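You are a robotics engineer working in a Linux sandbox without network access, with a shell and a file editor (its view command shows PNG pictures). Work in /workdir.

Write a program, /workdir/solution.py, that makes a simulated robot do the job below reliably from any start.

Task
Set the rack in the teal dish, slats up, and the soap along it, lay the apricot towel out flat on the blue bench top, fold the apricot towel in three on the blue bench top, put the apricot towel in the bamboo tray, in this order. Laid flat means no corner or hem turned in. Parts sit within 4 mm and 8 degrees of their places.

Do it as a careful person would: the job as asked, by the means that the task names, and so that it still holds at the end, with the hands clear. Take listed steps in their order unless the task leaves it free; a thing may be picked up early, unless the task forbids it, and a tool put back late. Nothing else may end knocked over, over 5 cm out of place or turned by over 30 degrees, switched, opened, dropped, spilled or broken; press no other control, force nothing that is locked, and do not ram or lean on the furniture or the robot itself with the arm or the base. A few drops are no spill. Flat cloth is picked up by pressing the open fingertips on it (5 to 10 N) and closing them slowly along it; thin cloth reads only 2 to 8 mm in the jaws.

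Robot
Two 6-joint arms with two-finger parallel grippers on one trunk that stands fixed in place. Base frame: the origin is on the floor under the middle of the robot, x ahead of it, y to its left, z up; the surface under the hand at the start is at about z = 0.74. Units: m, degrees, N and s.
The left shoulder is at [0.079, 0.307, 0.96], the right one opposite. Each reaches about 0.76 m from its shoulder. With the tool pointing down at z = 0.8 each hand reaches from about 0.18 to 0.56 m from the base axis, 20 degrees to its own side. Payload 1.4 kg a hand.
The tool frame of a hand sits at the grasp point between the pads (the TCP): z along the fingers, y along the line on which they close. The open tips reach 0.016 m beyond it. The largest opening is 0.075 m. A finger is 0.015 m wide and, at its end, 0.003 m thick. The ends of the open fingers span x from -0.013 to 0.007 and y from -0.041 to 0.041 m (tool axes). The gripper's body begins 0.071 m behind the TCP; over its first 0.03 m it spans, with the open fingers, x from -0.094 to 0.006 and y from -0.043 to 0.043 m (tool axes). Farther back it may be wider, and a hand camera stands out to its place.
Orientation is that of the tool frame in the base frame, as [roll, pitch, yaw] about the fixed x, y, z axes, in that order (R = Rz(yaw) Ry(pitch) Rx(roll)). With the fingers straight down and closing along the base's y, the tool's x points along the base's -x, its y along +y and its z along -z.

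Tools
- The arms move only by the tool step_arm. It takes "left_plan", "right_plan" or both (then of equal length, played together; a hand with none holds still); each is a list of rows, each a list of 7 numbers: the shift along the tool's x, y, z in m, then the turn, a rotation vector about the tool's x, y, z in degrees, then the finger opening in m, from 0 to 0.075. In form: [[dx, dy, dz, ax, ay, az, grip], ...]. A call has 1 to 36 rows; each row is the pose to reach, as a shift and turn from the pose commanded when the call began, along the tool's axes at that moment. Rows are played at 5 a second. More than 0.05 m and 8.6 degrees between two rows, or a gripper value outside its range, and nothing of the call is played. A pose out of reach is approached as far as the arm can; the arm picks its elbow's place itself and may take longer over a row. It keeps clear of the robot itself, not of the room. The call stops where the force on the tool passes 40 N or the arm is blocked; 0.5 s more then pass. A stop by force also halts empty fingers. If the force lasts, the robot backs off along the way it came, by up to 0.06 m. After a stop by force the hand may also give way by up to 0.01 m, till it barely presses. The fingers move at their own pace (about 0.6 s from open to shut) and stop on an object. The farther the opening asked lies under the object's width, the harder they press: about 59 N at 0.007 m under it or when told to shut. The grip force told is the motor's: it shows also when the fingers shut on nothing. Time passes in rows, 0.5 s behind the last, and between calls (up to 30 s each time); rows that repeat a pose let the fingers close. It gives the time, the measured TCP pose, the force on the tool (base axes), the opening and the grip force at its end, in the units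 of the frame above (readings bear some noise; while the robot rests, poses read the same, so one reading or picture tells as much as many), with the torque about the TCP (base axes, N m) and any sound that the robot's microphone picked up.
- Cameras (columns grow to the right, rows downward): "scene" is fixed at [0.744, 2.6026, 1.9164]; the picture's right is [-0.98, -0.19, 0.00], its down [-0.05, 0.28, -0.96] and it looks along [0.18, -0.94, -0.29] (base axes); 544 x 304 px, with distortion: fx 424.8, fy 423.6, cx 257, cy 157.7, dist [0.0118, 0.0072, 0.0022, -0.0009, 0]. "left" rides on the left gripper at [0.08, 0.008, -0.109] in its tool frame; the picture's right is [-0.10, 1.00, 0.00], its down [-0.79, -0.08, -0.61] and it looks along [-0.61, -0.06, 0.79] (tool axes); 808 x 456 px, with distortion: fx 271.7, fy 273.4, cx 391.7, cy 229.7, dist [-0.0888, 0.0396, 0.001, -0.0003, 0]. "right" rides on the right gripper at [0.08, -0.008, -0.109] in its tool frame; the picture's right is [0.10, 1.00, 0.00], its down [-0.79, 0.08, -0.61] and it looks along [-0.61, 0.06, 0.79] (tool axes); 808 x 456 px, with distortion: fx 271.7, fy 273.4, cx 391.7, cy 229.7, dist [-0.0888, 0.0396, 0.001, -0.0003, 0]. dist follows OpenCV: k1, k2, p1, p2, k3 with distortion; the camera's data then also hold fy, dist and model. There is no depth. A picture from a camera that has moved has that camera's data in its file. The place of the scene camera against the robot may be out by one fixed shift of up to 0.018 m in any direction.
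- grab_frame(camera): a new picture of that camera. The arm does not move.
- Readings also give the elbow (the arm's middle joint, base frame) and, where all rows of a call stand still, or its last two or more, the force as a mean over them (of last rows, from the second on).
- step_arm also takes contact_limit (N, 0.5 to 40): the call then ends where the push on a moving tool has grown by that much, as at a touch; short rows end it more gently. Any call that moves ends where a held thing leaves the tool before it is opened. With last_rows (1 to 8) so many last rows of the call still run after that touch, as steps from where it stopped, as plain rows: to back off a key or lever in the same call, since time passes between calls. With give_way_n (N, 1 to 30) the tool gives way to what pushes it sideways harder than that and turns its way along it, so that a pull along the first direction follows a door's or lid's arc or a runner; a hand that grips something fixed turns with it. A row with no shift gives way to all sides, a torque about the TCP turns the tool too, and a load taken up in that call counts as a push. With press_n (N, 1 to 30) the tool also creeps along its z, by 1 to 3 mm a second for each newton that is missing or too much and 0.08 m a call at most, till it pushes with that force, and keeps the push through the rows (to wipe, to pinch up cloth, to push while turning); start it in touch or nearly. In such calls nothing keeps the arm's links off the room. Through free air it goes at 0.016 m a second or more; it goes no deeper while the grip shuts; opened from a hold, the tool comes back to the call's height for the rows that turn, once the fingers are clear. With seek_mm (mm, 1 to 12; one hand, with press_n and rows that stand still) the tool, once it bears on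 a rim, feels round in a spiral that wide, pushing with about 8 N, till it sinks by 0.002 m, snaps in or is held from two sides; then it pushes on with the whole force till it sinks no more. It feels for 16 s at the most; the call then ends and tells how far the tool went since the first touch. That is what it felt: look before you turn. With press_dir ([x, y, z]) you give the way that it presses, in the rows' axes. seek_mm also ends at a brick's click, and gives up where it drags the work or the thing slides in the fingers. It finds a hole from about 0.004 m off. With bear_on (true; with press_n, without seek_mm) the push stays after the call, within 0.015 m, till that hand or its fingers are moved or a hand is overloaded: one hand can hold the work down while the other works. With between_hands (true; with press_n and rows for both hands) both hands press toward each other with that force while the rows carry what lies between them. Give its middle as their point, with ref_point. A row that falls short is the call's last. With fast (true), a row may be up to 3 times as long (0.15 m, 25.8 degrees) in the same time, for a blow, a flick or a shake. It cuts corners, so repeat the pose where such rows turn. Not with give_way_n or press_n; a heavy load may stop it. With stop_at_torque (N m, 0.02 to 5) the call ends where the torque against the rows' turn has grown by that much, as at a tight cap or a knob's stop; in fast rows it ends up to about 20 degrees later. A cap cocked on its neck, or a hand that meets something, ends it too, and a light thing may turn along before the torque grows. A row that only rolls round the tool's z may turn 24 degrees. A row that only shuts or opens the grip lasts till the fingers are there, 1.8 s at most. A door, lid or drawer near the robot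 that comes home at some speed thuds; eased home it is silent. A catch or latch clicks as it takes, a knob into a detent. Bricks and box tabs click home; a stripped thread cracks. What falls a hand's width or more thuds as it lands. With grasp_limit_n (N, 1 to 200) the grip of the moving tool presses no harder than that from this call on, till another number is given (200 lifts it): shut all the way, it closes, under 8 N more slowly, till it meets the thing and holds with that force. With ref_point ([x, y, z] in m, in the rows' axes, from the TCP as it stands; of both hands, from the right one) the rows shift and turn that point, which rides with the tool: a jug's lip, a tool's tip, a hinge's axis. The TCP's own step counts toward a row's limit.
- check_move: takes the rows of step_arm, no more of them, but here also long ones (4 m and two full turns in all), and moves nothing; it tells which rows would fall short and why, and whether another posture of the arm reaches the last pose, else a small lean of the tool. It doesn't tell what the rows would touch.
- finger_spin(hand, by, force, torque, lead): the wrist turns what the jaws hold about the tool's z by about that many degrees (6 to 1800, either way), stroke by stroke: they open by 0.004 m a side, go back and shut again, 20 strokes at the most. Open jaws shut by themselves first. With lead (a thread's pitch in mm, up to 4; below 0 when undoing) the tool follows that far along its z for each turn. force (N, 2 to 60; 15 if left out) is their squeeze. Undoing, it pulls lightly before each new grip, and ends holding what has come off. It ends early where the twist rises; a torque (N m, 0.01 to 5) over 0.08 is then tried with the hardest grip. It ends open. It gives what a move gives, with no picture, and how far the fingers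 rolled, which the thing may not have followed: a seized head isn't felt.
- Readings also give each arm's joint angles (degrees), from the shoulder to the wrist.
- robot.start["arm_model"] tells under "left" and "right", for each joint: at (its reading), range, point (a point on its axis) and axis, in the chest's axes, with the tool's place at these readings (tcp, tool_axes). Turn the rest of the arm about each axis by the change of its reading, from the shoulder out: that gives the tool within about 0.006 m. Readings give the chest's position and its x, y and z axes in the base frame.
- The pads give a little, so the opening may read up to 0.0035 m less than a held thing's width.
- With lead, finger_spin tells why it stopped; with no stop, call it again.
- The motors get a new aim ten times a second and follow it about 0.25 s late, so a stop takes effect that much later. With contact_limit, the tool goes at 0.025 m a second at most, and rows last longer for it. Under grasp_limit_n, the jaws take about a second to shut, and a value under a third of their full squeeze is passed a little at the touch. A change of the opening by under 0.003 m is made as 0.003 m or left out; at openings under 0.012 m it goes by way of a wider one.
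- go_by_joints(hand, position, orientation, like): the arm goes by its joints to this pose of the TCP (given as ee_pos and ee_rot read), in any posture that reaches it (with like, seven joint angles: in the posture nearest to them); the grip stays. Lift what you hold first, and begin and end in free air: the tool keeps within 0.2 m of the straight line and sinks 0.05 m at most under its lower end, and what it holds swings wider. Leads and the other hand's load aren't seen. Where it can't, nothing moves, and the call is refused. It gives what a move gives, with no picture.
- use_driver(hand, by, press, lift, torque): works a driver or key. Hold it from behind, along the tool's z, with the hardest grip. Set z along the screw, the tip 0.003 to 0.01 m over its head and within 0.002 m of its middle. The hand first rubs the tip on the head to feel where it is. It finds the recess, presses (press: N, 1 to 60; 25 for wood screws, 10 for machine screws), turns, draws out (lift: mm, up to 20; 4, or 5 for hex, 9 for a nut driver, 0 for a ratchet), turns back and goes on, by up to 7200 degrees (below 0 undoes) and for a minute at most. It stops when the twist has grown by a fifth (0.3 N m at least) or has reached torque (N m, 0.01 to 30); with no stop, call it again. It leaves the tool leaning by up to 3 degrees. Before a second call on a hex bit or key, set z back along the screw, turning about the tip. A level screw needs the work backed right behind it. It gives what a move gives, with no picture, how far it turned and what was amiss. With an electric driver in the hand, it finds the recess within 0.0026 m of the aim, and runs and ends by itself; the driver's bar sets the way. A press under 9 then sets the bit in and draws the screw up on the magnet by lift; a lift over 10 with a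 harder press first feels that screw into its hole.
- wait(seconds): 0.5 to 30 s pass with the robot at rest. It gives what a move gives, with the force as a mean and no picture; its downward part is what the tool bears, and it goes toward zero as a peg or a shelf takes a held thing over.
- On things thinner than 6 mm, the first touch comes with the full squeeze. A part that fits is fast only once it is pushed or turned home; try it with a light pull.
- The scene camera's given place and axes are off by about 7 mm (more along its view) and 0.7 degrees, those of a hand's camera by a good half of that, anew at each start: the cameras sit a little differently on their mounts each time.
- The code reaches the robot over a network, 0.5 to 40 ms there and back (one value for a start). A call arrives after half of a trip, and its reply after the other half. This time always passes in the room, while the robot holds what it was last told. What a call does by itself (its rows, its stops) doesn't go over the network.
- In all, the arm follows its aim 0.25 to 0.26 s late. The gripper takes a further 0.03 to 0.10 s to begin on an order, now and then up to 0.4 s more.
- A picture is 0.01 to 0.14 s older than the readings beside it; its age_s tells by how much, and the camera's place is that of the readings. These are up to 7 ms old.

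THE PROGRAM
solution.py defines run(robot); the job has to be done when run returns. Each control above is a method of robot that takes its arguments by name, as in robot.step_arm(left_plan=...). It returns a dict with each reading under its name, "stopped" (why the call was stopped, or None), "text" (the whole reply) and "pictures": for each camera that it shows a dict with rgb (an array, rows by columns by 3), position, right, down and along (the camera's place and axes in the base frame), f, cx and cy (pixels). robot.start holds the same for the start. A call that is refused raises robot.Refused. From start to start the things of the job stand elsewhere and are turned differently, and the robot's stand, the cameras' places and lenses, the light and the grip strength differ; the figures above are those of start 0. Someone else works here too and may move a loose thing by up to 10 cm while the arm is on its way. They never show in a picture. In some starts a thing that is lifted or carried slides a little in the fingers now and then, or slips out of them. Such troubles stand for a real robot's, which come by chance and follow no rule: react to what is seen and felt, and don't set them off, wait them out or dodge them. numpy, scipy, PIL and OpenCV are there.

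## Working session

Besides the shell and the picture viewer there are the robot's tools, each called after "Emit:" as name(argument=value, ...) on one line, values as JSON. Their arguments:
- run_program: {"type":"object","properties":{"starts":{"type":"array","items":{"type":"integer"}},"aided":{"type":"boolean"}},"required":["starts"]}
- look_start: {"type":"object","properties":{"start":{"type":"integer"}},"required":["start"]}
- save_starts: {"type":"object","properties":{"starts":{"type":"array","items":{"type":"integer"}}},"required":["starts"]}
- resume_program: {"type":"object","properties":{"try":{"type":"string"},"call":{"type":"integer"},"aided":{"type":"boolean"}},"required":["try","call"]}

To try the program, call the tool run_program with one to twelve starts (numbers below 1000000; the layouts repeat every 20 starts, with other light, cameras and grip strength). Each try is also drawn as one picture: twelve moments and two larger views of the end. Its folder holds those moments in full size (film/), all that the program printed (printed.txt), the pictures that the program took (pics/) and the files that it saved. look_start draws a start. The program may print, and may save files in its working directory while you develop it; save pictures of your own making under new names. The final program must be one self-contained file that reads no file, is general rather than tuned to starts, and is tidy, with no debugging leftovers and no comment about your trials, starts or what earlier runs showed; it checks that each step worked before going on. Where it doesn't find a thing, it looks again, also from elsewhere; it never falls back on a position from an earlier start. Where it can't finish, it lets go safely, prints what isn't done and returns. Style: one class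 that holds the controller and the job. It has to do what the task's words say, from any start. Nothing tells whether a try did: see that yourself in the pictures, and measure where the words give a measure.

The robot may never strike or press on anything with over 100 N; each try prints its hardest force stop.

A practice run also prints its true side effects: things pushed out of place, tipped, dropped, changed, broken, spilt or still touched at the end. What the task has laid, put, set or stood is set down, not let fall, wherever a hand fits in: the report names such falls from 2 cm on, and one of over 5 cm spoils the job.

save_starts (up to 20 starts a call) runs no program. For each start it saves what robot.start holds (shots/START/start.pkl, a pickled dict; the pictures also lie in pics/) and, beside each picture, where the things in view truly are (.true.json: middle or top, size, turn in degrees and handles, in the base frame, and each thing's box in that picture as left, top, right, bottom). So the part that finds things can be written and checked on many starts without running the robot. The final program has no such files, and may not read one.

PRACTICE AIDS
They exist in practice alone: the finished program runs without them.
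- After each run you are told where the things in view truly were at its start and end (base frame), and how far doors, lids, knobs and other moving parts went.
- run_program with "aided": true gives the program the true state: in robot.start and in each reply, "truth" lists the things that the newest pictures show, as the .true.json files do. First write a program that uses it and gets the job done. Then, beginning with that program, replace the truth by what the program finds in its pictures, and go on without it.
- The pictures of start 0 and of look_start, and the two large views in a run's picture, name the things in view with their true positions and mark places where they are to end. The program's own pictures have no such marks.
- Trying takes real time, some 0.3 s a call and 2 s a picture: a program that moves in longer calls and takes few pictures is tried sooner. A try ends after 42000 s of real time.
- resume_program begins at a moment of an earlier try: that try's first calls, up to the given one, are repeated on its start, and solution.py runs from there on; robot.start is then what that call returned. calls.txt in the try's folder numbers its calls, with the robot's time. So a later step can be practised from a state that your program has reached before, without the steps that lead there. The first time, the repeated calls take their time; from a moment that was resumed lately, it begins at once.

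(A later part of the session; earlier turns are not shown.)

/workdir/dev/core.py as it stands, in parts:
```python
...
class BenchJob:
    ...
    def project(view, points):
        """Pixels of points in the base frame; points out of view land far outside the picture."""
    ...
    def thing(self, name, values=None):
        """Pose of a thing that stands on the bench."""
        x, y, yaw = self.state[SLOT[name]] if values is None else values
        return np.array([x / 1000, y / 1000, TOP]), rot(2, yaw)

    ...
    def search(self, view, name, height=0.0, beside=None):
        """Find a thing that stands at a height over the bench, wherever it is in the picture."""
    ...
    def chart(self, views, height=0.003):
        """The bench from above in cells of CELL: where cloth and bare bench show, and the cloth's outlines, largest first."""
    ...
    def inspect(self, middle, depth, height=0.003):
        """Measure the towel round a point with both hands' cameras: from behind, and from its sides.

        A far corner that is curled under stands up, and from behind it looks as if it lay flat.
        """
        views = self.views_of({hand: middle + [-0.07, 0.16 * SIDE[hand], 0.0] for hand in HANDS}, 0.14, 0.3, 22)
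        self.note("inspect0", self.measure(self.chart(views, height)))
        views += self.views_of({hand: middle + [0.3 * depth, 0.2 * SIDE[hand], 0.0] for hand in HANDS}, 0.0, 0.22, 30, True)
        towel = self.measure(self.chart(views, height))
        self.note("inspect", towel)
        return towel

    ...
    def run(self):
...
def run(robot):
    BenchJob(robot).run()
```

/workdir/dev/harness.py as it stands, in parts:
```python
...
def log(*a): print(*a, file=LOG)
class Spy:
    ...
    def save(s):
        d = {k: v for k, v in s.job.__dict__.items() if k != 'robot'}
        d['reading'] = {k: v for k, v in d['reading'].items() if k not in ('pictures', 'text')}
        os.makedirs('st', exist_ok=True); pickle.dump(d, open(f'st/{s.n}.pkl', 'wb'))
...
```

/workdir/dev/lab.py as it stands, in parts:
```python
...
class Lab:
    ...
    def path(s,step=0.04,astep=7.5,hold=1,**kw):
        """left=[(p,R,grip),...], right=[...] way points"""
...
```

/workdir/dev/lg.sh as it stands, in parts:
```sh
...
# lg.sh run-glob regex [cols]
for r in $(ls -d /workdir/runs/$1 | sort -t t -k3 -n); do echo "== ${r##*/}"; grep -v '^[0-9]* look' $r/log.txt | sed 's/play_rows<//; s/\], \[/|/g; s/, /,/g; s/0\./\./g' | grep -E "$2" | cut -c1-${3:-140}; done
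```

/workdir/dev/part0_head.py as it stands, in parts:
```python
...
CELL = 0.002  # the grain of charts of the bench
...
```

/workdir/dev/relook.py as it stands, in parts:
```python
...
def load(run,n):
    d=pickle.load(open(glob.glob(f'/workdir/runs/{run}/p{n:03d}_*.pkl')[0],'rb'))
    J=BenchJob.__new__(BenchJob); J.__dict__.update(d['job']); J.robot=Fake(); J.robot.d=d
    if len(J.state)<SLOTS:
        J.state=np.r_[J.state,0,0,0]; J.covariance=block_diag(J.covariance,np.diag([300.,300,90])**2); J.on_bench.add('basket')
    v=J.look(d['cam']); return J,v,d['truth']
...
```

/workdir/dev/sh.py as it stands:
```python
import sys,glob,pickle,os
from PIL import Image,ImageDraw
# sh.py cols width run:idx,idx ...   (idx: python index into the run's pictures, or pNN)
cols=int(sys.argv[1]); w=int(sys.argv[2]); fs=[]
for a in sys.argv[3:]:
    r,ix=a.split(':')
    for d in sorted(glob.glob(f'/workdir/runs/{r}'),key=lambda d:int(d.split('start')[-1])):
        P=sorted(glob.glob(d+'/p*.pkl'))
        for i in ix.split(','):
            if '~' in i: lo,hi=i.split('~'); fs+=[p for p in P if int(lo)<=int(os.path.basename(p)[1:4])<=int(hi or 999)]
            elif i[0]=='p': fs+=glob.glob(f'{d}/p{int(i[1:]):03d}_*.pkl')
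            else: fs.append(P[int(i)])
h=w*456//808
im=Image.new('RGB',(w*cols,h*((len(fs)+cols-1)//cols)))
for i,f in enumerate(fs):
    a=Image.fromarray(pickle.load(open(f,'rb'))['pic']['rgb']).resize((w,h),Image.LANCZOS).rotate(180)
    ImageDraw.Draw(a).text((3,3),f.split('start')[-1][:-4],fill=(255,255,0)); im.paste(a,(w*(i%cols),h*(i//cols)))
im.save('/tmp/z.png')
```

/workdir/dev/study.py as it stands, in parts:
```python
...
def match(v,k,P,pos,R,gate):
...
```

Emit:
run_program(starts=[200,201,202,204,205,208,209,210,211,213,215,216], aided=true)

```text
start 200: the program ran to its end; ended at 569 s after 332 calls; force stops 0; side effects: none; picture: runs/035_start200/film.png
truly, at the start (base frame, m): teal soap dish middle [0.384, -0.089, 0.748], turned 101.0 degrees; slatted soap rack middle [0.335, -0.215, 0.751], turned -17.0 degrees; lavender guest soap middle [0.389, 0.048, 0.752], turned -44.0 degrees; apricot towel middle [0.417, -0.38, 0.76], its own corners [[0.327, -0.283, 0.769], [0.322, -0.463, 0.747], [0.497, -0.479, 0.782], [0.511, -0.29, 0.747]], 31% lying open; blue bench top top [0.628, 0.07, 0.74], turned -90.0 degrees; guest tray top [0.472, 0.482, 0.745], turned -92.0 degrees; towel basket middle [0.419, -0.38, 0.757], turned -92.0 degrees; bamboo tray middle [0.472, 0.482, 0.75], turned -92.0 degrees
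truly, at the end (base frame, m): teal soap dish middle [0.384, -0.089, 0.748], turned 101.0 degrees; slatted soap rack middle [0.384, -0.088, 0.755], turned 102.0 degrees; lavender guest soap middle [0.384, -0.088, 0.778], turned 102.0 degrees; apricot towel middle [0.464, 0.462, 0.756], its own corners [[0.587, 0.543, 0.748], [0.362, 0.567, 0.756], [0.332, 0.41, 0.748], [0.585, 0.382, 0.767]], 38% lying open; blue bench top top [0.628, 0.07, 0.74], turned -90.0 degrees; guest tray top [0.472, 0.482, 0.745], turned -92.0 degrees; towel basket middle [0.419, -0.38, 0.757], turned -92.0 degrees; bamboo tray middle [0.472, 0.482, 0.75], turned -92.0 degrees
steps 5
332 w 0.0746 0.0749 sim 569.0 real 4755

start 201: the program ran to its end; ended at 502 s after 285 calls; force stops 0; side effects: none; picture: runs/035_start201/film.png
truly, at the start (base frame, m): teal soap dish middle [0.316, -0.018, 0.748], turned 171.0 degrees; slatted soap rack middle [0.295, -0.155, 0.751], turned -178.0 degrees; lavender guest soap middle [0.297, 0.134, 0.752], turned -1.0 degrees; apricot towel middle [0.466, -0.281, 0.76], its own corners [[0.366, -0.196, 0.769], [0.382, -0.375, 0.747], [0.558, -0.37, 0.782], [0.549, -0.18, 0.747]], 31% lying open; blue bench top top [0.578, 0.17, 0.74], turned -90.0 degrees; guest tray top [0.433, 0.551, 0.745], turned -94.0 degrees; bamboo tray middle [0.433, 0.551, 0.75], turned -94.0 degrees; towel basket middle [0.468, -0.281, 0.757], turned -85.0 degrees
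truly, at the end (base frame, m): teal soap dish middle [0.316, -0.018, 0.748], turned 171.0 degrees; slatted soap rack middle [0.317, -0.017, 0.755], turned 171.0 degrees; lavender guest soap middle [0.317, -0.018, 0.778], turned -10.0 degrees; apricot towel middle [0.436, 0.556, 0.756], its own corners [[0.579, 0.476, 0.759], [0.315, 0.48, 0.748], [0.317, 0.619, 0.748], [0.525, 0.594, 0.748]], 36% lying open; blue bench top top [0.578, 0.17, 0.74], turned -90.0 degrees; guest tray top [0.433, 0.551, 0.745], turned -94.0 degrees; bamboo tray middle [0.433, 0.551, 0.75], turned -94.0 degrees; towel basket middle [0.469, -0.281, 0.757], turned -85.0 degrees
steps 5
285 w 0.0749 0.0749 sim 501.5 real 4459

start 202: the program ran to its end; ended at 548 s after 325 calls; force stops 0; side effects: none; picture: runs/035_start202/film.png
truly, at the start (base frame, m): teal soap dish middle [0.275, -0.086, 0.748], turned -85.0 degrees; slatted soap rack middle [0.271, -0.209, 0.751], turned -92.0 degrees; lavender guest soap middle [0.29, 0.054, 0.752], turned 110.0 degrees; apricot towel middle [0.328, -0.382, 0.76], its own corners [[0.225, -0.3, 0.769], [0.247, -0.479, 0.747], [0.423, -0.468, 0.782], [0.408, -0.279, 0.747]], 31% lying open; blue bench top top [0.528, 0.07, 0.74], turned -90.0 degrees; guest tray top [0.37, 0.478, 0.745], turned -85.0 degrees; towel basket middle [0.33, -0.382, 0.757], turned -83.0 degrees
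truly, at the end (base frame, m): teal soap dish middle [0.275, -0.086, 0.748], turned -85.0 degrees; slatted soap rack middle [0.275, -0.084, 0.755], turned -85.0 degrees; lavender guest soap middle [0.276, -0.083, 0.778], turned 95.0 degrees; apricot towel middle [0.644, -0.086, 0.751], its own corners [[0.525, -0.176, 0.744], [0.732, -0.33, 0.76], [0.504, 0.032, 0.749], [0.632, 0.144, 0.743]], 52% lying open; blue bench top top [0.528, 0.07, 0.74], turned -90.0 degrees; guest tray top [0.37, 0.478, 0.745], turned -85.0 degrees; towel basket middle [0.33, -0.382, 0.757], turned -83.0 degrees; bamboo tray middle [0.37, 0.478, 0.75], turned -85.0 degrees
Stopped: time. Not done: the towel laid flat, the towel folded, the towel in the tray.
steps 2
325 w 0.0749 0.0749 sim 547.6 real 4610

start 204: the program ran to its end; ended at 569 s after 336 calls; force stops 0; side effects: none; picture: runs/035_start204/film.png
truly, at the start (base frame, m): teal soap dish middle [0.328, -0.144, 0.748], turned 9.0 degrees; slatted soap rack middle [0.308, -0.255, 0.751], turned -71.0 degrees; lavender guest soap middle [0.298, -0.041, 0.752], turned 63.0 degrees; apricot towel middle [0.363, -0.432, 0.76], its own corners [[0.274, -0.334, 0.769], [0.268, -0.514, 0.747], [0.443, -0.531, 0.782], [0.458, -0.342, 0.747]], 31% lying open; guest tray top [0.419, 0.404, 0.745], turned -95.0 degrees; bamboo tray middle [0.419, 0.404, 0.75], turned -95.0 degrees; towel basket middle [0.365, -0.432, 0.757], turned -92.0 degrees
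truly, at the end (base frame, m): teal soap dish middle [0.328, -0.144, 0.748], turned 9.0 degrees; slatted soap rack middle [0.33, -0.144, 0.755], turned 9.0 degrees; lavender guest soap middle [0.332, -0.144, 0.778], turned 7.0 degrees; apricot towel middle [0.621, 0.058, 0.752], its own corners [[0.683, -0.182, 0.775], [0.523, -0.043, 0.749], [0.554, 0.284, 0.743], [0.532, 0.119, 0.749]], 46% lying open; blue bench top top [0.578, 0.02, 0.74], turned -90.0 degrees; guest tray top [0.419, 0.404, 0.745], turned -95.0 degrees; towel basket middle [0.365, -0.432, 0.757], turned -92.0 degrees; bamboo tray middle [0.419, 0.404, 0.75], turned -95.0 degrees
Stopped: time. Not done: the towel laid flat, the towel folded, the towel in the tray.
steps 2
336 w 0.0747 0.0751 sim 569.4 real 5320

start 205: the program ran to its end; ended at 557 s after 441 calls; force stops 0; side effects: none; picture: runs/035_start205/film.png
truly, at the start (base frame, m): teal soap dish middle [0.446, 0.018, 0.748], turned -78.0 degrees; slatted soap rack middle [0.386, -0.11, 0.751], turned -95.0 degrees; lavender guest soap middle [0.418, 0.133, 0.752], turned -7.0 degrees; apricot towel middle [0.573, -0.253, 0.76], its own corners [[0.508, -0.139, 0.769], [0.462, -0.313, 0.747], [0.629, -0.368, 0.782], [0.685, -0.187, 0.747]], 31% lying open; blue bench top top [0.678, 0.17, 0.74], turned -90.0 degrees; guest tray top [0.529, 0.512, 0.745], turned -97.0 degrees; towel basket middle [0.575, -0.254, 0.757], turned -105.0 degrees
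truly, at the end (base frame, m): teal soap dish middle [0.446, 0.018, 0.748], turned -78.0 degrees; slatted soap rack middle [0.447, 0.019, 0.755], turned -77.0 degrees; lavender guest soap middle [0.449, 0.016, 0.778], turned -78.0 degrees; apricot towel middle [0.668, 0.119, 0.755], its own corners [[0.657, -0.09, 0.743], [0.71, -0.071, 0.776], [0.599, 0.163, 0.752], [0.683, 0.277, 0.743]], 37% lying open; blue bench top top [0.678, 0.17, 0.74], turned -90.0 degrees; guest tray top [0.529, 0.512, 0.745], turned -97.0 degrees; bamboo tray middle [0.529, 0.512, 0.75], turned -97.0 degrees; towel basket middle [0.575, -0.254, 0.757], turned -105.0 degrees
Stopped: time. Not done: the towel laid flat, the towel folded, the towel in the tray.
steps 2
441 w 0.0749 0.0749 sim 557.3 real 4188

start 208: the program ran to its end; ended at 547 s after 347 calls; force stops 0; side effects: none; picture: runs/035_start208/film.png
truly, at the start (base frame, m): teal soap dish middle [0.404, -0.127, 0.748], turned -80.0 degrees; slatted soap rack middle [0.401, -0.27, 0.751], turned -75.0 degrees; lavender guest soap middle [0.417, 0.038, 0.752], turned -66.0 degrees; apricot towel middle [0.505, -0.445, 0.76], its own corners [[0.408, -0.356, 0.769], [0.418, -0.536, 0.747], [0.594, -0.537, 0.782], [0.592, -0.347, 0.747]], 30% lying open; blue bench top top [0.678, 0.02, 0.74], turned -90.0 degrees; guest tray top [0.53, 0.359, 0.745], turned -86.0 degrees; bamboo tray middle [0.53, 0.359, 0.75], turned -86.0 degrees; towel basket middle [0.507, -0.445, 0.757], turned -87.0 degrees
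truly, at the end (base frame, m): teal soap dish middle [0.406, -0.127, 0.748], turned -79.0 degrees; slatted soap rack middle [0.405, -0.124, 0.755], turned 101.0 degrees; lavender guest soap middle [0.405, -0.125, 0.778], turned 100.0 degrees; apricot towel middle [0.622, -0.085, 0.743], its own corners [[0.743, -0.312, 0.75], [0.488, -0.302, 0.743], [0.485, 0.127, 0.75], [0.747, 0.134, 0.743]], 98% lying open; blue bench top top [0.678, 0.02, 0.74], turned -90.0 degrees; guest tray top [0.53, 0.359, 0.745], turned -86.0 degrees; towel basket middle [0.507, -0.445, 0.757], turned -87.0 degrees; bamboo tray middle [0.53, 0.359, 0.75], turned -86.0 degrees
Stopped: time. Not done: the towel laid flat, the towel folded, the towel in the tray.
steps 2
347 w 0.0505 0.0502 sim 546.9 real 4639

start 209: the program ran to its end; ended at 571 s after 326 calls; force stops 0; side effects: none; picture: runs/035_start209/film.png
truly, at the start (base frame, m): teal soap dish middle [0.348, -0.137, 0.748], turned -114.0 degrees; slatted soap rack middle [0.359, -0.252, 0.751], turned -176.0 degrees; lavender guest soap middle [0.352, 0.005, 0.752], turned 96.0 degrees; apricot towel middle [0.419, -0.434, 0.76], its own corners [[0.351, -0.321, 0.769], [0.31, -0.497, 0.747], [0.479, -0.547, 0.782], [0.529, -0.364, 0.747]], 31% lying open; blue bench top top [0.628, 0.02, 0.74], turned -90.0 degrees; guest tray top [0.474, 0.36, 0.745], turned -98.0 degrees; towel basket middle [0.421, -0.434, 0.757], turned -103.0 degrees; bamboo tray middle [0.474, 0.36, 0.75], turned -98.0 degrees
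truly, at the end (base frame, m): teal soap dish middle [0.348, -0.137, 0.748], turned -114.0 degrees; slatted soap rack middle [0.349, -0.137, 0.755], turned -114.0 degrees; lavender guest soap middle [0.349, -0.137, 0.778], turned 67.0 degrees; apricot towel middle [0.566, 0.04, 0.751], its own corners [[0.392, -0.026, 0.745], [0.458, 0.229, 0.743], [0.623, 0.056, 0.743], [0.545, -0.082, 0.743]], 55% lying open; blue bench top top [0.628, 0.02, 0.74], turned -90.0 degrees; guest tray top [0.474, 0.36, 0.745], turned -98.0 degrees; towel basket middle [0.421, -0.434, 0.757], turned -103.0 degrees; bamboo tray middle [0.474, 0.36, 0.75], turned -98.0 degrees
Stopped: time. Not done: the towel laid flat, the towel folded, the towel in the tray.
steps 2
326 w 0.0745 0.0745 sim 570.5 real 4897

start 210: the program ran to its end; ended at 597 s after 348 calls; force stops 0; side effects: none; picture: runs/035_start210/film.png
truly, at the start (base frame, m): teal soap dish middle [0.379, -0.026, 0.748], turned -168.0 degrees; slatted soap rack middle [0.371, -0.13, 0.751], turned -88.0 degrees; lavender guest soap middle [0.331, 0.102, 0.752], turned 20.0 degrees; apricot towel middle [0.414, -0.331, 0.76], its own corners [[0.314, -0.246, 0.769], [0.331, -0.426, 0.747], [0.506, -0.42, 0.782], [0.497, -0.23, 0.747]], 31% lying open; blue bench top top [0.628, 0.12, 0.74], turned -90.0 degrees; guest tray top [0.465, 0.474, 0.745], turned -88.0 degrees; towel basket middle [0.416, -0.331, 0.757], turned -85.0 degrees; bamboo tray middle [0.465, 0.474, 0.75], turned -88.0 degrees
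truly, at the end (base frame, m): teal soap dish middle [0.379, -0.026, 0.748], turned -168.0 degrees; slatted soap rack middle [0.379, -0.025, 0.755], turned -167.0 degrees; lavender guest soap middle [0.378, -0.026, 0.778], turned 12.0 degrees; apricot towel middle [0.559, 0.136, 0.761], its own corners [[0.661, 0.146, 0.743], [0.509, 0.05, 0.743], [0.587, 0.158, 0.763], [0.579, 0.127, 0.81]], 23% lying open; blue bench top top [0.628, 0.12, 0.74], turned -90.0 degrees; guest tray top [0.465, 0.474, 0.745], turned -88.0 degrees; towel basket middle [0.416, -0.331, 0.757], turned -85.0 degrees; bamboo tray middle [0.465, 0.474, 0.75], turned -88.0 degrees
Stopped: time. Not done: the towel laid flat, the towel folded, the towel in the tray.
steps 2
348 w 0.075 0.075 sim 597.3 real 5299

start 211: the program ran to its end; ended at 765 s after 430 calls; force stops 0; side effects: none; picture: runs/035_start211/film.png
truly, at the start (base frame, m): teal soap dish middle [0.431, 0.084, 0.748], turned 41.0 degrees; slatted soap rack middle [0.416, -0.059, 0.751], turned 56.0 degrees; lavender guest soap middle [0.392, 0.199, 0.752], turned 64.0 degrees; apricot towel middle [0.481, -0.249, 0.76], its own corners [[0.397, -0.148, 0.769], [0.382, -0.328, 0.747], [0.556, -0.353, 0.782], [0.58, -0.164, 0.747]], 31% lying open; blue bench top top [0.678, 0.22, 0.74], turned -90.0 degrees; guest tray top [0.532, 0.622, 0.745], turned -89.0 degrees; towel basket middle [0.483, -0.25, 0.757], turned -95.0 degrees
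truly, at the end (base frame, m): teal soap dish middle [0.432, 0.081, 0.748], turned 41.0 degrees; slatted soap rack middle [0.432, 0.082, 0.755], turned 41.0 degrees; lavender guest soap middle [0.432, 0.079, 0.778], turned 41.0 degrees; apricot towel middle [0.608, 0.118, 0.751], its own corners [[0.582, -0.003, 0.762], [0.521, 0.173, 0.757], [0.64, 0.268, 0.743], [0.731, 0.02, 0.743]], 38% lying open; blue bench top top [0.678, 0.22, 0.74], turned -90.0 degrees; guest tray top [0.532, 0.622, 0.745], turned -89.0 degrees; towel basket middle [0.483, -0.25, 0.757], turned -95.0 degrees; bamboo tray middle [0.532, 0.622, 0.75], turned -89.0 degrees
Stopped: time. Not done: the towel laid flat, the towel folded, the towel in the tray.
steps 2
430 w 0.075 0.075 sim 765.1 real 6525

start 213: the program ran to its end; ended at 567 s after 394 calls; force stops 0; side effects: none; picture: runs/035_start213/film.png
truly, at the start (base frame, m): teal soap dish middle [0.446, 0.017, 0.748], turned -115.0 degrees; slatted soap rack middle [0.422, -0.111, 0.751], turned -101.0 degrees; lavender guest soap middle [0.403, 0.165, 0.752], turned 28.0 degrees; apricot towel middle [0.517, -0.284, 0.76], its own corners [[0.433, -0.182, 0.769], [0.418, -0.362, 0.747], [0.592, -0.387, 0.782], [0.616, -0.199, 0.747]], 32% lying open; blue bench top top [0.678, 0.17, 0.74], turned -90.0 degrees; guest tray top [0.511, 0.501, 0.745], turned -89.0 degrees; towel basket middle [0.519, -0.284, 0.757], turned -95.0 degrees; bamboo tray middle [0.511, 0.501, 0.75], turned -89.0 degrees
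truly, at the end (base frame, m): teal soap dish middle [0.444, 0.018, 0.748], turned -114.0 degrees; slatted soap rack middle [0.443, 0.016, 0.755], turned -114.0 degrees; lavender guest soap middle [0.441, 0.016, 0.778], turned -114.0 degrees; apricot towel middle [0.662, 0.081, 0.747], its own corners [[0.519, 0.245, 0.752], [0.761, 0.148, 0.748], [0.718, -0.149, 0.762], [0.643, 0.087, 0.754]], 67% lying open; blue bench top top [0.678, 0.17, 0.74], turned -90.0 degrees; guest tray top [0.511, 0.501, 0.745], turned -89.0 degrees; bamboo tray middle [0.511, 0.501, 0.75], turned -89.0 degrees; towel basket middle [0.519, -0.284, 0.757], turned -95.0 degrees
Stopped: time. Not done: the towel laid flat, the towel folded, the towel in the tray.
steps 2
394 w 0.0752 0.0748 sim 566.9 real 4270

start 215: the program ran to its end; ended at 422 s after 257 calls; force stops 0; side effects: none; picture: runs/035_start215/film.png
truly, at the start (base frame, m): teal soap dish middle [0.446, -0.112, 0.748], turned -163.0 degrees; slatted soap rack middle [0.419, -0.249, 0.751], turned -66.0 degrees; lavender guest soap middle [0.4, -0.003, 0.752], turned -18.0 degrees; apricot towel middle [0.479, -0.44, 0.76], its own corners [[0.387, -0.346, 0.769], [0.387, -0.526, 0.747], [0.563, -0.537, 0.782], [0.571, -0.347, 0.747]], 31% lying open; blue bench top top [0.678, 0.02, 0.74], turned -90.0 degrees; guest tray top [0.523, 0.386, 0.745], turned -86.0 degrees; towel basket middle [0.481, -0.44, 0.757], turned -90.0 degrees
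truly, at the end (base frame, m): teal soap dish middle [0.446, -0.112, 0.748], turned -163.0 degrees; slatted soap rack middle [0.445, -0.11, 0.755], turned 18.0 degrees; lavender guest soap middle [0.446, -0.111, 0.778], turned 17.0 degrees; apricot towel middle [0.508, 0.367, 0.759], its own corners [[0.639, 0.418, 0.749], [0.431, 0.463, 0.758], [0.387, 0.302, 0.752], [0.615, 0.295, 0.748]], 33% lying open; blue bench top top [0.678, 0.02, 0.74], turned -90.0 degrees; guest tray top [0.523, 0.386, 0.745], turned -86.0 degrees; towel basket middle [0.481, -0.44, 0.757], turned -90.0 degrees; bamboo tray middle [0.523, 0.386, 0.75], turned -86.0 degrees
steps 5
257 w 0.0749 0.0749 sim 421.9 real 3675

start 216: the program ran to its end; ended at 586 s after 381 calls; force stops 0; side effects: none; picture: runs/035_start216/film.png
truly, at the start (base frame, m): teal soap dish middle [0.425, 0.071, 0.748], turned -166.0 degrees; slatted soap rack middle [0.421, -0.135, 0.751], turned 114.0 degrees; lavender guest soap middle [0.422, 0.184, 0.752], turned -92.0 degrees; apricot towel middle [0.594, -0.265, 0.76], its own corners [[0.485, -0.192, 0.769], [0.522, -0.369, 0.747], [0.696, -0.343, 0.782], [0.665, -0.156, 0.747]], 31% lying open; blue bench top top [0.678, 0.17, 0.74], turned -90.0 degrees; guest tray top [0.515, 0.531, 0.745], turned -93.0 degrees
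truly, at the end (base frame, m): teal soap dish middle [0.426, 0.069, 0.748], turned -165.0 degrees; slatted soap rack middle [0.427, 0.071, 0.755], turned -164.0 degrees; lavender guest soap middle [0.425, 0.07, 0.778], turned 16.0 degrees; apricot towel middle [0.6, 0.137, 0.761], its own corners [[0.601, 0.039, 0.744], [0.548, 0.079, 0.754], [0.629, 0.163, 0.793], [0.584, 0.204, 0.775]], 22% lying open; blue bench top top [0.678, 0.17, 0.74], turned -90.0 degrees; guest tray top [0.515, 0.531, 0.745], turned -93.0 degrees; bamboo tray middle [0.515, 0.531, 0.75], turned -93.0 degrees; towel basket middle [0.6, -0.25, 0.757], turned -76.0 degrees
Stopped: time. Not done: the towel laid flat, the towel folded, the towel in the tray.
steps 2
381 w 0.0751 0.0751 sim 585.7 real 4743
```

```bash
cd /workdir/dev; cat > ev.sh <<'E'
#!/bin/bash
# ev.sh run-glob : compact events
for r in $(ls -d /workdir/runs/$1 | sort -t t -k3 -n); do echo "== ${r##*/}"; python3 - $r/log.txt <<'P'
import sys,re,ast
out=[]; t_=0
for l in open(sys.argv[1]):
    m=re.match(r'\d+ (\d+)\.\d ',l)
    if m: t_=m.group(1)
    if 'stopped in' in l: out.append('!'+l.split('hand): ')[-1][4:9].strip())
    if '## ' not in l: continue
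    w=l.split('## ')[1].split(); t=w[0]
    if t=='round': out.append('\n '+w[1]+'@'+str(t_)+':'+''.join(k[0].upper()+v[0] for k,v in re.findall(r"'(left|right)': '(\w+)'",l)))
    elif t in('fresh','inspect0','held','seen'): pass
    elif t=='taken': out.append('T%s %s'%(w[2][1:],' '.join(x for x in w[3:5] if x[0] in 'LR')))
    elif t in('corners','again'): out.append(t[0]+'['+','.join(re.findall(r"'([A-D]\d+)'",l))+']')
    elif t=='inspect':
        m=re.search(r'span (\S+) depth (\S+) .*area (\S+) diag (\S+) flat (\w).*TRUE (\S+)',l); out.append('I(%s)'%(' '.join(m.groups()).replace('0.','.') if m else 'none'))
    elif t=='stroke':
        if not out[-1].startswith('s'): out.append('s')
        else: out[-1]+='s'
    elif t.isupper(): out.append('%s@%s%s'%(t[:4],w[2],w[3][0] if t[0] in 'FP' else ''))
    elif t in('stack','thin'): out.append(t+'('+' '.join(w[2:5 if t=='stack' else 4]).replace('0.','.')+')')
    elif t in('curtain','steep','spread'): out.append(t[:3]+'('+' '.join(x for x in w[2:4] if x[0] in 'LR')+')')
    else: out.append(t[:4]+'('+l.split()[-1].replace('0.','.')+')')
print(' '.join(out))
P
done
E
./ev.sh '035*'
```

```text
== 035_start200
!held SEAT@38 SEAT@68 
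 64@67: 
 73@89:Ra T.325 LC22 RA91 
 98@127:Lh T.401 LC24 RB86 spr(LC24 RA90) flap(.37) c[B41,A79,D189] 
 123@174: I(.418 .130 .0489 .437 F .43) a[] 
 137@197:La 
 167@246:La T.42 LD42 RB18 
 185@277:Rh T.461 LD15 RB16 spr(LD14 RB15) flap(.54) c[C6,D77] 
 208@323: I(.402 .212 .0638 .380 F .55) a[A5] 
 220@346:Rf T.463 LC19 RA24 spr(LC21 RA27) flap(.46) c[B5,D215,C22,D6] a[D6] ste(LD26 RA27) 
 254@419:LfRf cur(LD24 RA26) laid(.95) 
 259@436: I(.437 .278 .1154 .498 T .98) CHEC@445 pull(.98) a[] c[C6] a[C3] a[C5] end(.94) sssssssss I(.288 .175 .0481 .307 F .41) FOLD@519T stack(.032 .0106 .0) down(.36) I(.168 .263 .0419 .298 F .38) PUT_@562T CHEC@565
== 035_start201
SEAT@35 SEAT@65 
 70@65: 
 80@88:Ra T.325 LC11 RA98 
 99@122:Lh T.44 LC6 RA19 spr(LC7 RA19) flap(.53) c[B4] a[B3] 
 129@183:Rf T.445 LC64 RB24 spr(LC65 RB27) flap(.39) c[A10] 
 150@225:Rf T.48 LD22 RB29 spr(LD23 RB29) flap(.42) c[A10] 
 173@268: I(.417 .163 .0541 .411 F .46) a[C7] 
 186@296:Lf T.479 LC25 RA17 spr(LC27 RA15) flap(.64) c[B3] a[B5] ste(LC31 RB35) 
 214@354:LfRf cur(LC29 RB34) laid(.94) 
 219@371: I(.434 .272 .1157 .505 T .97) CHEC@382 pull(.97) a[B4] c[A4] a[A4] end(.94) sssssssss I(.281 .157 .0421 .300 F .36) FOLD@445T stack(.032 .0097 .0) down(.34) I(.160 .288 .0444 .316 F .36) PUT_@494T CHEC@498
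== 035_start202
!force SEAT@52 SEAT@78 
 80@77: 
 89@100:Ra T.329 LC37 RA96 
 108@128:Lh T.461 LC37 RA21 spr(LC37 RA15) flap(.45) c[A4,A87] 
 131@167: I(.440 .155 .0527 .438 F .46) a[D9] 
 143@192:Lf T.478 LD23 RB13 spr(LD25 RB8) flap(.45) c[A3] a[A3] ste(LD27 RA33) 
 171@248:LfRf cur(LD24 RA31) laid(.92) 
 176@264: I(.434 .281 .1158 .505 T .98) CHEC@278 pull(.98) a[D7] c[C8] a[C3] end(.97) sssssssss I(.310 .174 .0496 .299 F .43) FOLD@337F 
 217@337: I(.307 .175 .0492 .300 F .43) a[D75] 
 230@361:Rf T.333 LC24 RA143 
 250@402:Lh T.465 LC32 RA21 spr(LC32 RA21) flap(.48) c[B3] a[B3] 
 279@457:Rf T.474 LD30 RB21 spr(LD31 RB26) flap(.4) c[A10,D8] 
 300@499:Rf T.477 LD15 RB25 spr(LD18 RB27) flap(.46) c[A6,D6] 
 324@544:
== 035_start204
SEAT@33 SEAT@58 
 63@58: 
 72@78:Ra T.354 LC21 RA95 
 97@117:Lh T.37 LC9 RA9 spr(LC12 RA6) flap(.29) c[A58,A102] 
 134@182: I(.379 .122 .0369 .381 F .32) 
 146@201:La T.359 LD44 RA28 
 172@251:Rh T.381 LC31 RA27 spr(LC30 RA30) flap(.41) c[C95,C11,D4] a[D5] 
 214@334:Lf T.482 LD26 RB23 spr(LD29 RB22) flap(.39) c[A5,B5] a[A3] ste(LD30 RA29) 
 242@388:LfRf cur(LD29 RA28) laid(.94) 
 247@405: I(.426 .277 .0990 .499 F .98) c[D183,C209,C8] c[C205,C10,A6] a[] 
 263@433:Rf T.477 LC28 RA20 spr(LC31 RA22) flap(.44) c[] 
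 285@473:Rf T.466 LC32 RA19 spr(LC33 RA20) flap(.47) c[] 
 308@514: I(.428 .161 .0541 .363 F .49) a[] 
 332@560:La
== 035_start205
!held SEAT@70 SEAT@101 
 100@101: 
 114@126:Ra T.29 LB33 RD140 
 139@168:Lh T.429 LA70 RC41 spr(LA82 RC42) flap(.33) c[C118] 
 163@220: I(.374 .164 .0491 .379 F .43) a[B63] 
 177@244:Lf T.432 LB78 RC28 !arm w spr(LB84 RC29) flap(.1) c[] 
 198@283:Lf 
 199@284:Lf 
 200@285:Lf 
 201@286:Lf 
 205@291: I(.208 .145 .0248 .226 F .21) 
 243@318: I(.308 .158 .0369 .281 F .21) 
 280@347: I(.306 .156 .0368 .276 F .21) 
 316@375: I(.299 .154 .0364 .265 F .21) 
 353@404: I(.539 .203 .0509 .556 F .21) !held 
 366@419:La T.286 LC101 RB17 
 392@461:Rh T.402 LD43 RB10 spr(LD42 RB11) flap(.39) c[] 
 421@521: I(.422 .139 .0513 .430 F .43) a[] 
 437@547:La
== 035_start208
SEAT@85 SEAT@122 
 127@121: 
 136@144:Ra T.321 LC34 RA91 
 161@186:Lh T.431 LD41 RB24 spr(LD41 RB26) flap(.44) c[A5,B4] a[A3] 
 190@248:Rf T.482 LC26 RA24 spr(LC29 RA26) flap(.49) c[B4,D6] 
 212@295:Rf T.492 LC24 RA28 spr(LC22 RA28) flap(.52) c[B5,D6] a[D11] !held ste(RA29) 
 249@366:Rf 
 270@397:Rf T.481 LC30 RA27 spr(LC34 RA26) flap(.48) c[B5,D7] 
 299@452: I(.442 .173 .0567 .438 F .5) a[B4] 
 312@474:Rf T.479 LD26 RB26 spr(LD22 RB29) flap(.45) c[A3,D213,C7] a[C9] ste(LC29 RB35) 
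 340@527:LfRf cur(LC26 RB33) laid(.96) 
 345@543:
== 035_start209
SEAT@41 SEAT@63 
 69@63: 
 78@86:Ra T.339 LC22 RA98 
 97@116:Lh T.449 LC20 RA17 spr(LC23 RA14) flap(.52) c[B4] a[B3] 
 126@171:Rf T.476 LD33 RB24 spr(LD32 RB26) flap(.4) c[A11,D7] 
 160@232:Rf T.474 LD20 RB25 spr(LD24 RB28) flap(.46) c[D97,A9] 
 184@280: I(.417 .181 .0619 .341 F .52) a[C10] 
 196@307:Lf T.482 LC26 RA26 spr(LC29 RA24) flap(.59) c[B4] a[B4] ste(LC31 RB33) 
 224@372:LfRf cur(LC26 RB31) laid(.94) 
 229@388: I(.431 .271 .1151 .500 T .98) CHEC@401 pull(.98) a[] c[D7] a[D5] end(.97) sssssssss I(.278 .165 .0440 .307 F .38) FOLD@460T !held stack(.032 .0078 .56) thin(.032 .0078) I(.273 .164 .0433 .301 F .37) !held stack(.042 .011 .0) down(.31) I(.156 .281 .0418 .298 F .35) PUT_@536F 
 310@536: I(.192 .271 .0479 .302 F .35) 
 322@558:La
== 035_start210
SEAT@39 SEAT@71 
 73@70: 
 83@98:Ra T.342 LC11 RA92 
 102@129:Lh T.407 LC9 RA22 spr(LC10 RA20) flap(.35) c[A11] 
 132@186: I(.434 .122 .0450 .454 F .4) a[D29] a[] 
 155@225:Ra T.424 LC53 RA49 
 174@260:Lh T.454 LC76 RA20 spr(LC82 RA22) flap(.45) c[B5,A89] 
 197@303: I(.438 .137 .0553 .454 F .48) a[B4] 
 209@323:Rf T.481 LD28 RB26 spr(LD29 RB27) flap(.57) c[] 
 230@362:Rf T.491 LD51 RB26 spr(RB25) 
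 248@398:Rf T.483 LD24 RB23 spr(LD24 RB26) flap(.56) c[D5] 
 271@439: I(.438 .194 .0698 .393 F .58) a[D5] 
 284@461:Lf T.47 LD21 RB32 spr(LD23 RB29) flap(.41) c[B7,A4] a[A4] ste(LD24 RA33) 
 312@514:LfRf cur(LD25 RA31) laid(.94) 
 317@530: I(.427 .277 .1127 .499 F .98) c[A9,B17,C12,D8] a[D5] c[A4,B5,C9] a[A4] 
 340@575:LfRf
== 035_start211
SEAT@40 SEAT@65 
 72@65: 
 84@92:Ra T.336 LC26 RA97 
 103@120:Lh T.449 LC16 RA52 spr(LC15 RA37) flap(.47) c[B4,C192] a[B8] 
 135@179:Rf T.4 LC37 RB19 spr(LC38 RB23) flap(.39) c[C6,C101] 
 157@226:Rf T.476 LD29 RB24 spr(LD19 RB24) flap(.43) c[A4] 
 180@269: I(.405 .163 .0526 .403 F .45) a[C8] 
 193@294:Lf T.467 LC30 RA35 spr(LC26 RA34) flap(.59) c[B5,A7,A84] a[B7] ste(LC34 RB26) 
 221@349:LfRf cur(LC28 RB25) laid(.88) 
 226@364: I(.434 .262 .1093 .487 F .92) c[D49,C9] a[] c[A42,D195,D60,C178,C195] 
 243@395:Lf T.463 LC24 RA20 spr(LC23 RA12) flap(.49) c[B4] a[] 
 268@441:Lf T.459 LC24 RA30 spr(LC25 RA25) flap(.52) c[A10,B4] a[B3] ste(LC27 RB37) 
 298@500:LfRf cur(LC23 RB34) laid(.93) 
 303@515: I(.446 .266 .1168 .507 T .99) CHEC@532 pull(.99) a[] c[] c[] a[] a[A9] end(.96) sssssssss I(.283 .171 .0462 .307 F .39) FOLD@610T stack(.032 .0072 .67) thin(.032 .0072) I(.276 .173 .0448 .294 F .39) stack(.042 .0087 .67) thin(.042 .0087) I(.276 .171 .0436 .300 F .38) stack(.036 .0063 .89) thin(.036 .0063) I(.277 .171 .0438 .299 F .38) stack(.05 .0075 .78) thin(.05 .0075) I(.276 .173 .0440 .298 F .38) PUT_@761F 
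 429@760:
== 035_start213
!force SEAT@134 SEAT@191 
 204@190: !held 
 215@216:Ra T.308 LC29 RA80 
 240@261:Lh T.441 LC20 RA42 spr(LC22 RA45) flap(.44) c[] 
 264@307: I(.437 .147 .0529 .423 F .45) a[D5] 
 277@336:Lf T.481 LD22 RB15 spr(LD24 RB12) flap(.45) c[A5] a[A3] ste(LD28 RA40) 
 305@389:LfRf cur(LD25 RA38) laid(.93) 
 310@404: I(.438 .276 .1144 .500 T .98) CHEC@421 pull(.98) a[] c[] c[B7] c[] a[B6] end(.97) ss FOLD@457F 
 345@460:Lf T.466 LA15 RC25 spr(LA15 RC26) flap(.44) c[D6] a[D3] ste(LA17 RD29) 
 373@511:LfRf cur(LA13 RD28) laid(.85) 
 378@527: I(.405 .277 .1059 .457 F .89) a[D3] 
 390@555:Rf
== 035_start215
SEAT@35 !held SEAT@83 
 81@83: 
 90@105:Ra T.198 LC13 RA127 
 117@150:Lh T.443 LC16 RA22 spr(LC15 RA22) flap(.54) c[A50] 
 140@198: I(.418 .211 .0709 .425 F .6) a[D9] 
 152@217:Lf 
 153@223:Lf T.468 LD36 RB14 spr(LD33 RB8) flap(.61) c[A4] a[A4] ste(LD37 RA29) 
 181@278:LfRf cur(LD36 RA28) laid(.9) 
 186@293: I(.445 .264 .1136 .509 T .95) CHEC@307 pull(.95) a[D7] c[C7] c[C7] c[] a[C6] end(.97) sssssssss I(.286 .166 .0453 .301 F .4) FOLD@370T stack(.032 .0105 .0) down(.29) I(.158 .256 .0380 .273 F .33) PUT_@416T CHEC@419
== 035_start216
SEAT@46 SEAT@110 
 123@109: 
 133@134:Ra T.328 LC30 RA86 
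 152@164:Lh T.436 LC29 RA32 spr(LC31 RA32) flap(.33) c[] 
 182@222: I(.411 .126 .0413 .410 F .35) a[D5] 
 195@244:Lf T.481 LD25 RB25 spr(LD26 RB24) flap(.38) c[A8,B6] a[] 
 218@285:Lf T.479 LD27 RB23 spr(LD26 RB22) flap(.44) c[A8,B9] a[] 
 245@335: I(.416 .172 .0591 .432 F .48) a[C8] 
 259@358:Lf T.467 LC27 RA22 spr(LC28 RA25) flap(.52) c[B3] a[B3] ste(LC33 RB30) 
 287@413:LfRf cur(LC30 RB29) laid(.94) 
 292@428: I(.439 .266 .1143 .499 T .97) CHEC@443 pull(.97) a[] c[A46,A3] c[A3] c[] a[] a[] FOLD@478F 
 327@478: I(.444 .268 .1163 .493 T .99) c[D11,C7] a[C6] c[] 
 344@509:Lf T.472 LC27 RA19 spr(LC26 RA19) flap(.49) c[B3] a[B3] ste(LC37 RB31) 
 373@563:LfRf
```

```bash
cd /workdir/dev; for s in 201 202 204 208 209 210 211 200; do echo == $s; python3 - $s <<'E'
import sys,re
L=[l.strip() for l in open(f'/workdir/runs/035_start{sys.argv[1]}/log.txt') if '##' in l]
st=''
for i,l in enumerate(L):
    if '## round' in l: st=''.join(k[0].upper()+v[0] for k,v in re.findall(r"'(left|right)': '(\w+)'",l))
    if '## flap' in l and st in('Rf','Lf'):
        n=L[i+1] if i+1<len(L) else ''
        print(st,l[8:].replace(', ',',').replace('],[','|'),n[11:].replace('0.','.').replace(', ',','),'TRIED' if 'again' in L[i+2] else '')
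E
done
```

```text
== 201
Rf 148 RB28 [[530,-27,3|664,-164,79|676,251,31|661,295,33]] 0.39 [([.521,-.022],10,.072,'A10')] 
Rf 169 RB28 [[539,-31,3|663,-181,89|516,179,7|637,295,3]] 0.42 [([.53,-.025],10,.098,'A10')] 
Lf 205 LC25 [[682,-163,4|464,-11,3|657,338,78|514,194,14]] 0.64 [([.465,-.011],16,.1,'B3')] TRIED
== 202
Lf 162 LD27 [[490,-151,3|650,-278,3|545,54,8|675,192,81]] 0.45 [([.488,-.15],20,.062,'A3')] TRIED
Rf 298 RB26 [[546,-163,3|661,-321,80|538,41,9|635,155,3]] 0.4 [([.538,-.156],6,.05,'A10'),([.628,.161],-78,.048,'D8')] 
Rf 320 RB27 [[523,-172,4|658,-322,80|502,36,9|641,152,3]] 0.46 [([.517,-.172],14,.068,'A6'),([.636,.155],-72,.048,'D6')] 
== 204
Lf 233 LD28 [[509,-163,3|601,-276,3|563,14,8|639,191,73]] 0.39 [([.505,-.164],25,.078,'A5'),([.597,-.277],78,.066,'B5')] TRIED
Rf 283 RA24 [[661,-113,64|534,-38,9|609,304,6|511,162,16]] 0.44 [] 
Rf 304 RA22 [[657,-108,68|514,-49,9|613,312,5|500,169,15]] 0.47 [] 
== 208
Rf 210 RA25 [[701,-344,76|532,-227,4|729,161,5|616,44,3]] 0.49 [([.529,-.228],23,.1,'B4'),([.61,.045],-18,.052,'D6')] 
Rf 238 RA26 [[695,-344,70|535,-201,4|694,172,19|550,37,4]] 0.52 [([.532,-.2],17,.09,'B5'),([.545,.038],-17,.074,'D6')] TRIED
Rf 295 RA26 [[696,-348,78|534,-237,4|725,156,11|613,39,3]] 0.48 [([.531,-.238],24,.1,'B5'),([.607,.041],-18,.048,'D7')] 
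Rf 331 RB28 [[570,-183,3|704,-341,77|556,35,7|684,141,3]] 0.45 [([.569,-.183],12,.054,'A3'),([.781,-.05],169,.054,'D213'),([.552,.036],-21,.1,'C7')] TRIED
== 209
Rf 158 RB27 [[539,-155,3|661,-321,69|529,53,8|633,164,3]] 0.4 [([.531,-.147],7,.058,'A11'),([.629,.169],-81,.048,'D7')] 
Rf 180 RB26 [[511,-168,3|655,-320,67|509,59,8|624,160,3]] 0.46 [([.715,.125],-156,.062,'D97'),([.506,-.162],13,.064,'A9')] 
Lf 215 LC25 [[684,-307,3|516,-175,3|672,194,78|491,95,3]] 0.59 [([.515,-.173],22,.072,'B4')] TRIED
== 210
Rf 228 RB25 [[540,-43,3|674,-188,82|526,171,8|673,290,25]] 0.57 [] 
Rf 267 RB25 [[542,-43,3|671,-193,76|561,176,16|658,279,4]] 0.56 [([.655,.277],-55,.062,'D5')] 
Lf 303 LD24 [[538,-48,3|664,-156,3|553,149,14|671,311,76]] 0.41 [([.661,-.162],87,.052,'B7'),([.535,-.049],28,.074,'A4')] TRIED
== 211
Rf 155 RB24 [[758,-132,3|733,-124,76|796,276,3|787,182,10]] 0.39 [([.8,.28],-135,.066,'C6'),([.695,.288],-55,.064,'C101')] 
Rf 176 RB24 [[601,2,3|723,-162,79|586,202,7|725,313,3]] 0.43 [([.598,.005],8,.068,'A4')] 
Lf 212 LC27 [[740,-172,3|583,-50,3|736,343,71|577,239,4]] 0.59 [([.579,-.051],24,.1,'B5'),([.734,-.175],71,.074,'A7'),([.817,-.137],158,.056,'A84')] TRIED
Lf 264 LC26 [[724,-124,3|566,18,3|766,311,68|586,220,11]] 0.49 [([.564,.02],15,.1,'B4')] TRIED
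Lf 289 LC28 [[686,-77,3|567,26,3|761,320,65|575,226,11]] 0.52 [([.677,-.08],57,.042,'A10'),([.565,.027],22,.1,'B4')] TRIED
== 200
Rf 245 RA27 [[684,-282,76|513,-177,3|692,223,10|575,119,3]] 0.46 [([.509,-.176],29,.1,'B5'),([.71,-.049],-123,.056,'D215'),([.712,.227],-116,.048,'C22'),([.569,.121],-21,.068,'D6')] TRIED
```

```bash
cd /workdir/dev; python3 - <<'E'
import glob,os,subprocess
def nxt(s,n):
    return min(int(os.path.basename(p)[1:4]) for p in glob.glob(f'/workdir/runs/035_start{s}/p*.pkl') if int(os.path.basename(p)[1:4])>n)
a=[f'035_start{s}:p{nxt(s,n)}' for s,n in ((201,148),(201,169),(202,298),(204,283),(208,210),(209,158),(210,228),(211,176),(201,205),(202,162),(209,215),(210,303))]
subprocess.run(['python3','sh.py','4','400',*a])
E
```

```text
(no output)
```

View /tmp/z.png

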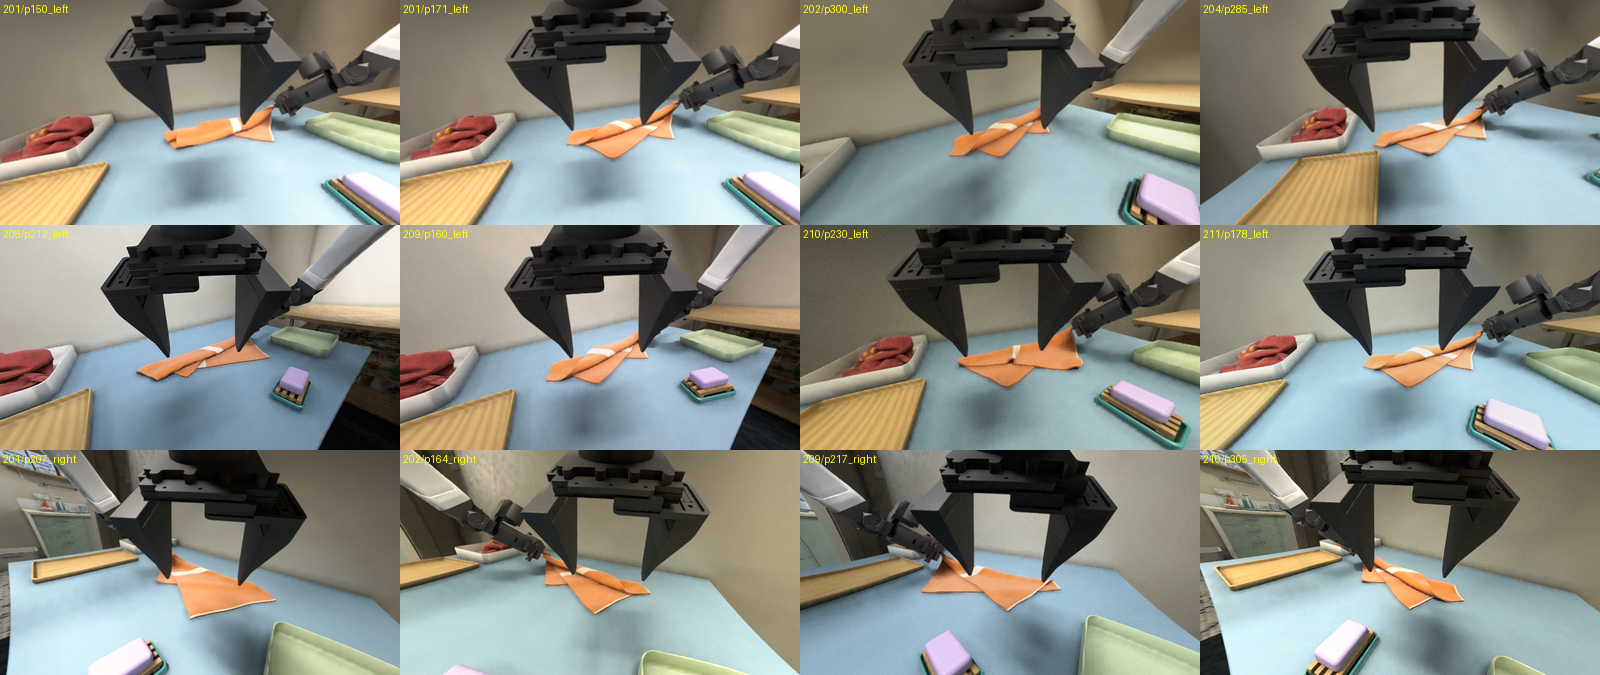

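```bash
cd /workdir/dev; cat relook.py | head -20; cat > /tmp/t11.py <<'E'
from relook import *
from PIL import Image
ims=[];cs=[]
for s,n in ((201,171),(202,300),(209,160),(210,230),(211,178),(208,212)):
    J,v,T=load(f'035_start{s}',n); K=np.array(T['apricot towel']['own_corners']); k=K[2 if s!=208 else 3]
    k=k+np.r_[J.thing('dish')[0][:2]-T['teal soap dish']['centre'][:2],0]
    p=J.project(v,k[None])[0].astype(int); rgb=v.picture['rgb'].copy(); rgb[p[1],p[0]]=(0,255,0)
    ims.append(cv2.resize(rgb[p[1]-28:p[1]+42,p[0]-43:p[0]+43][::-1,::-1],None,fx=3,fy=3,interpolation=cv2.INTER_CUBIC))
    c=J.chart([v]); im=np.zeros((*c.cloth.shape,3),np.uint8); im[c.cloth>0]=(240,140,60); im[c.bare]=(70,110,150)
    m=np.round((k[:2]-c.origin)/CELL).astype(int); im[m[0],m[1]]=(0,255,0); cs.append(cv2.resize(im[m[0]-20:m[0]+50,m[1]-43:m[1]+43][::-1,::-1],None,fx=3,fy=3,interpolation=0))
Image.fromarray(np.vstack([np.hstack(ims),np.hstack(cs)])).save('/tmp/z.png')
E
PYTHONPATH=$PYTHONPATH:. python3 /tmp/t11.py
```

```text
import pickle,glob,sys
sys.path.insert(0,'/workdir/dev')
from core import *
import overlay
np.set_printoptions(precision=1,suppress=True,linewidth=200)
class Fake:
    def grab_frame(s,camera): return {'pictures':{camera:s.d['pic']}}
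def load(run,n):
    d=pickle.load(open(glob.glob(f'/workdir/runs/{run}/p{n:03d}_*.pkl')[0],'rb'))
    J=BenchJob.__new__(BenchJob); J.__dict__.update(d['job']); J.robot=Fake(); J.robot.d=d
    if len(J.state)<SLOTS:
        J.state=np.r_[J.state,0,0,0]; J.covariance=block_diag(J.covariance,np.diag([300.,300,90])**2); J.on_bench.add('basket')
    v=J.look(d['cam']); return J,v,d['truth']
def zoom(J,v,centre,items,half=110,K=4):
    u,w=J.project(v,centre)[0]; M=np.array([[K,0,-K*(u-half)+(K-1)/2],[0,K,-K*(w-half)+(K-1)/2]])
    im=cv2.warpAffine(v.picture['rgb'],M,(2*half*K,2*half*K),flags=cv2.INTER_CUBIC)
    P=lambda pts:J.project(v,pts)@M[:,:2].T+M[:,2]
    for name,pose,rays in items:
        if pose is not None:
            h=cv2.convexHull((P(SHAPE[name]@pose[1].T+pose[0])*16).astype(np.int32)); cv2.polylines(im,[h],True,(255,255,0),1,cv2.LINE_AA,4)
```

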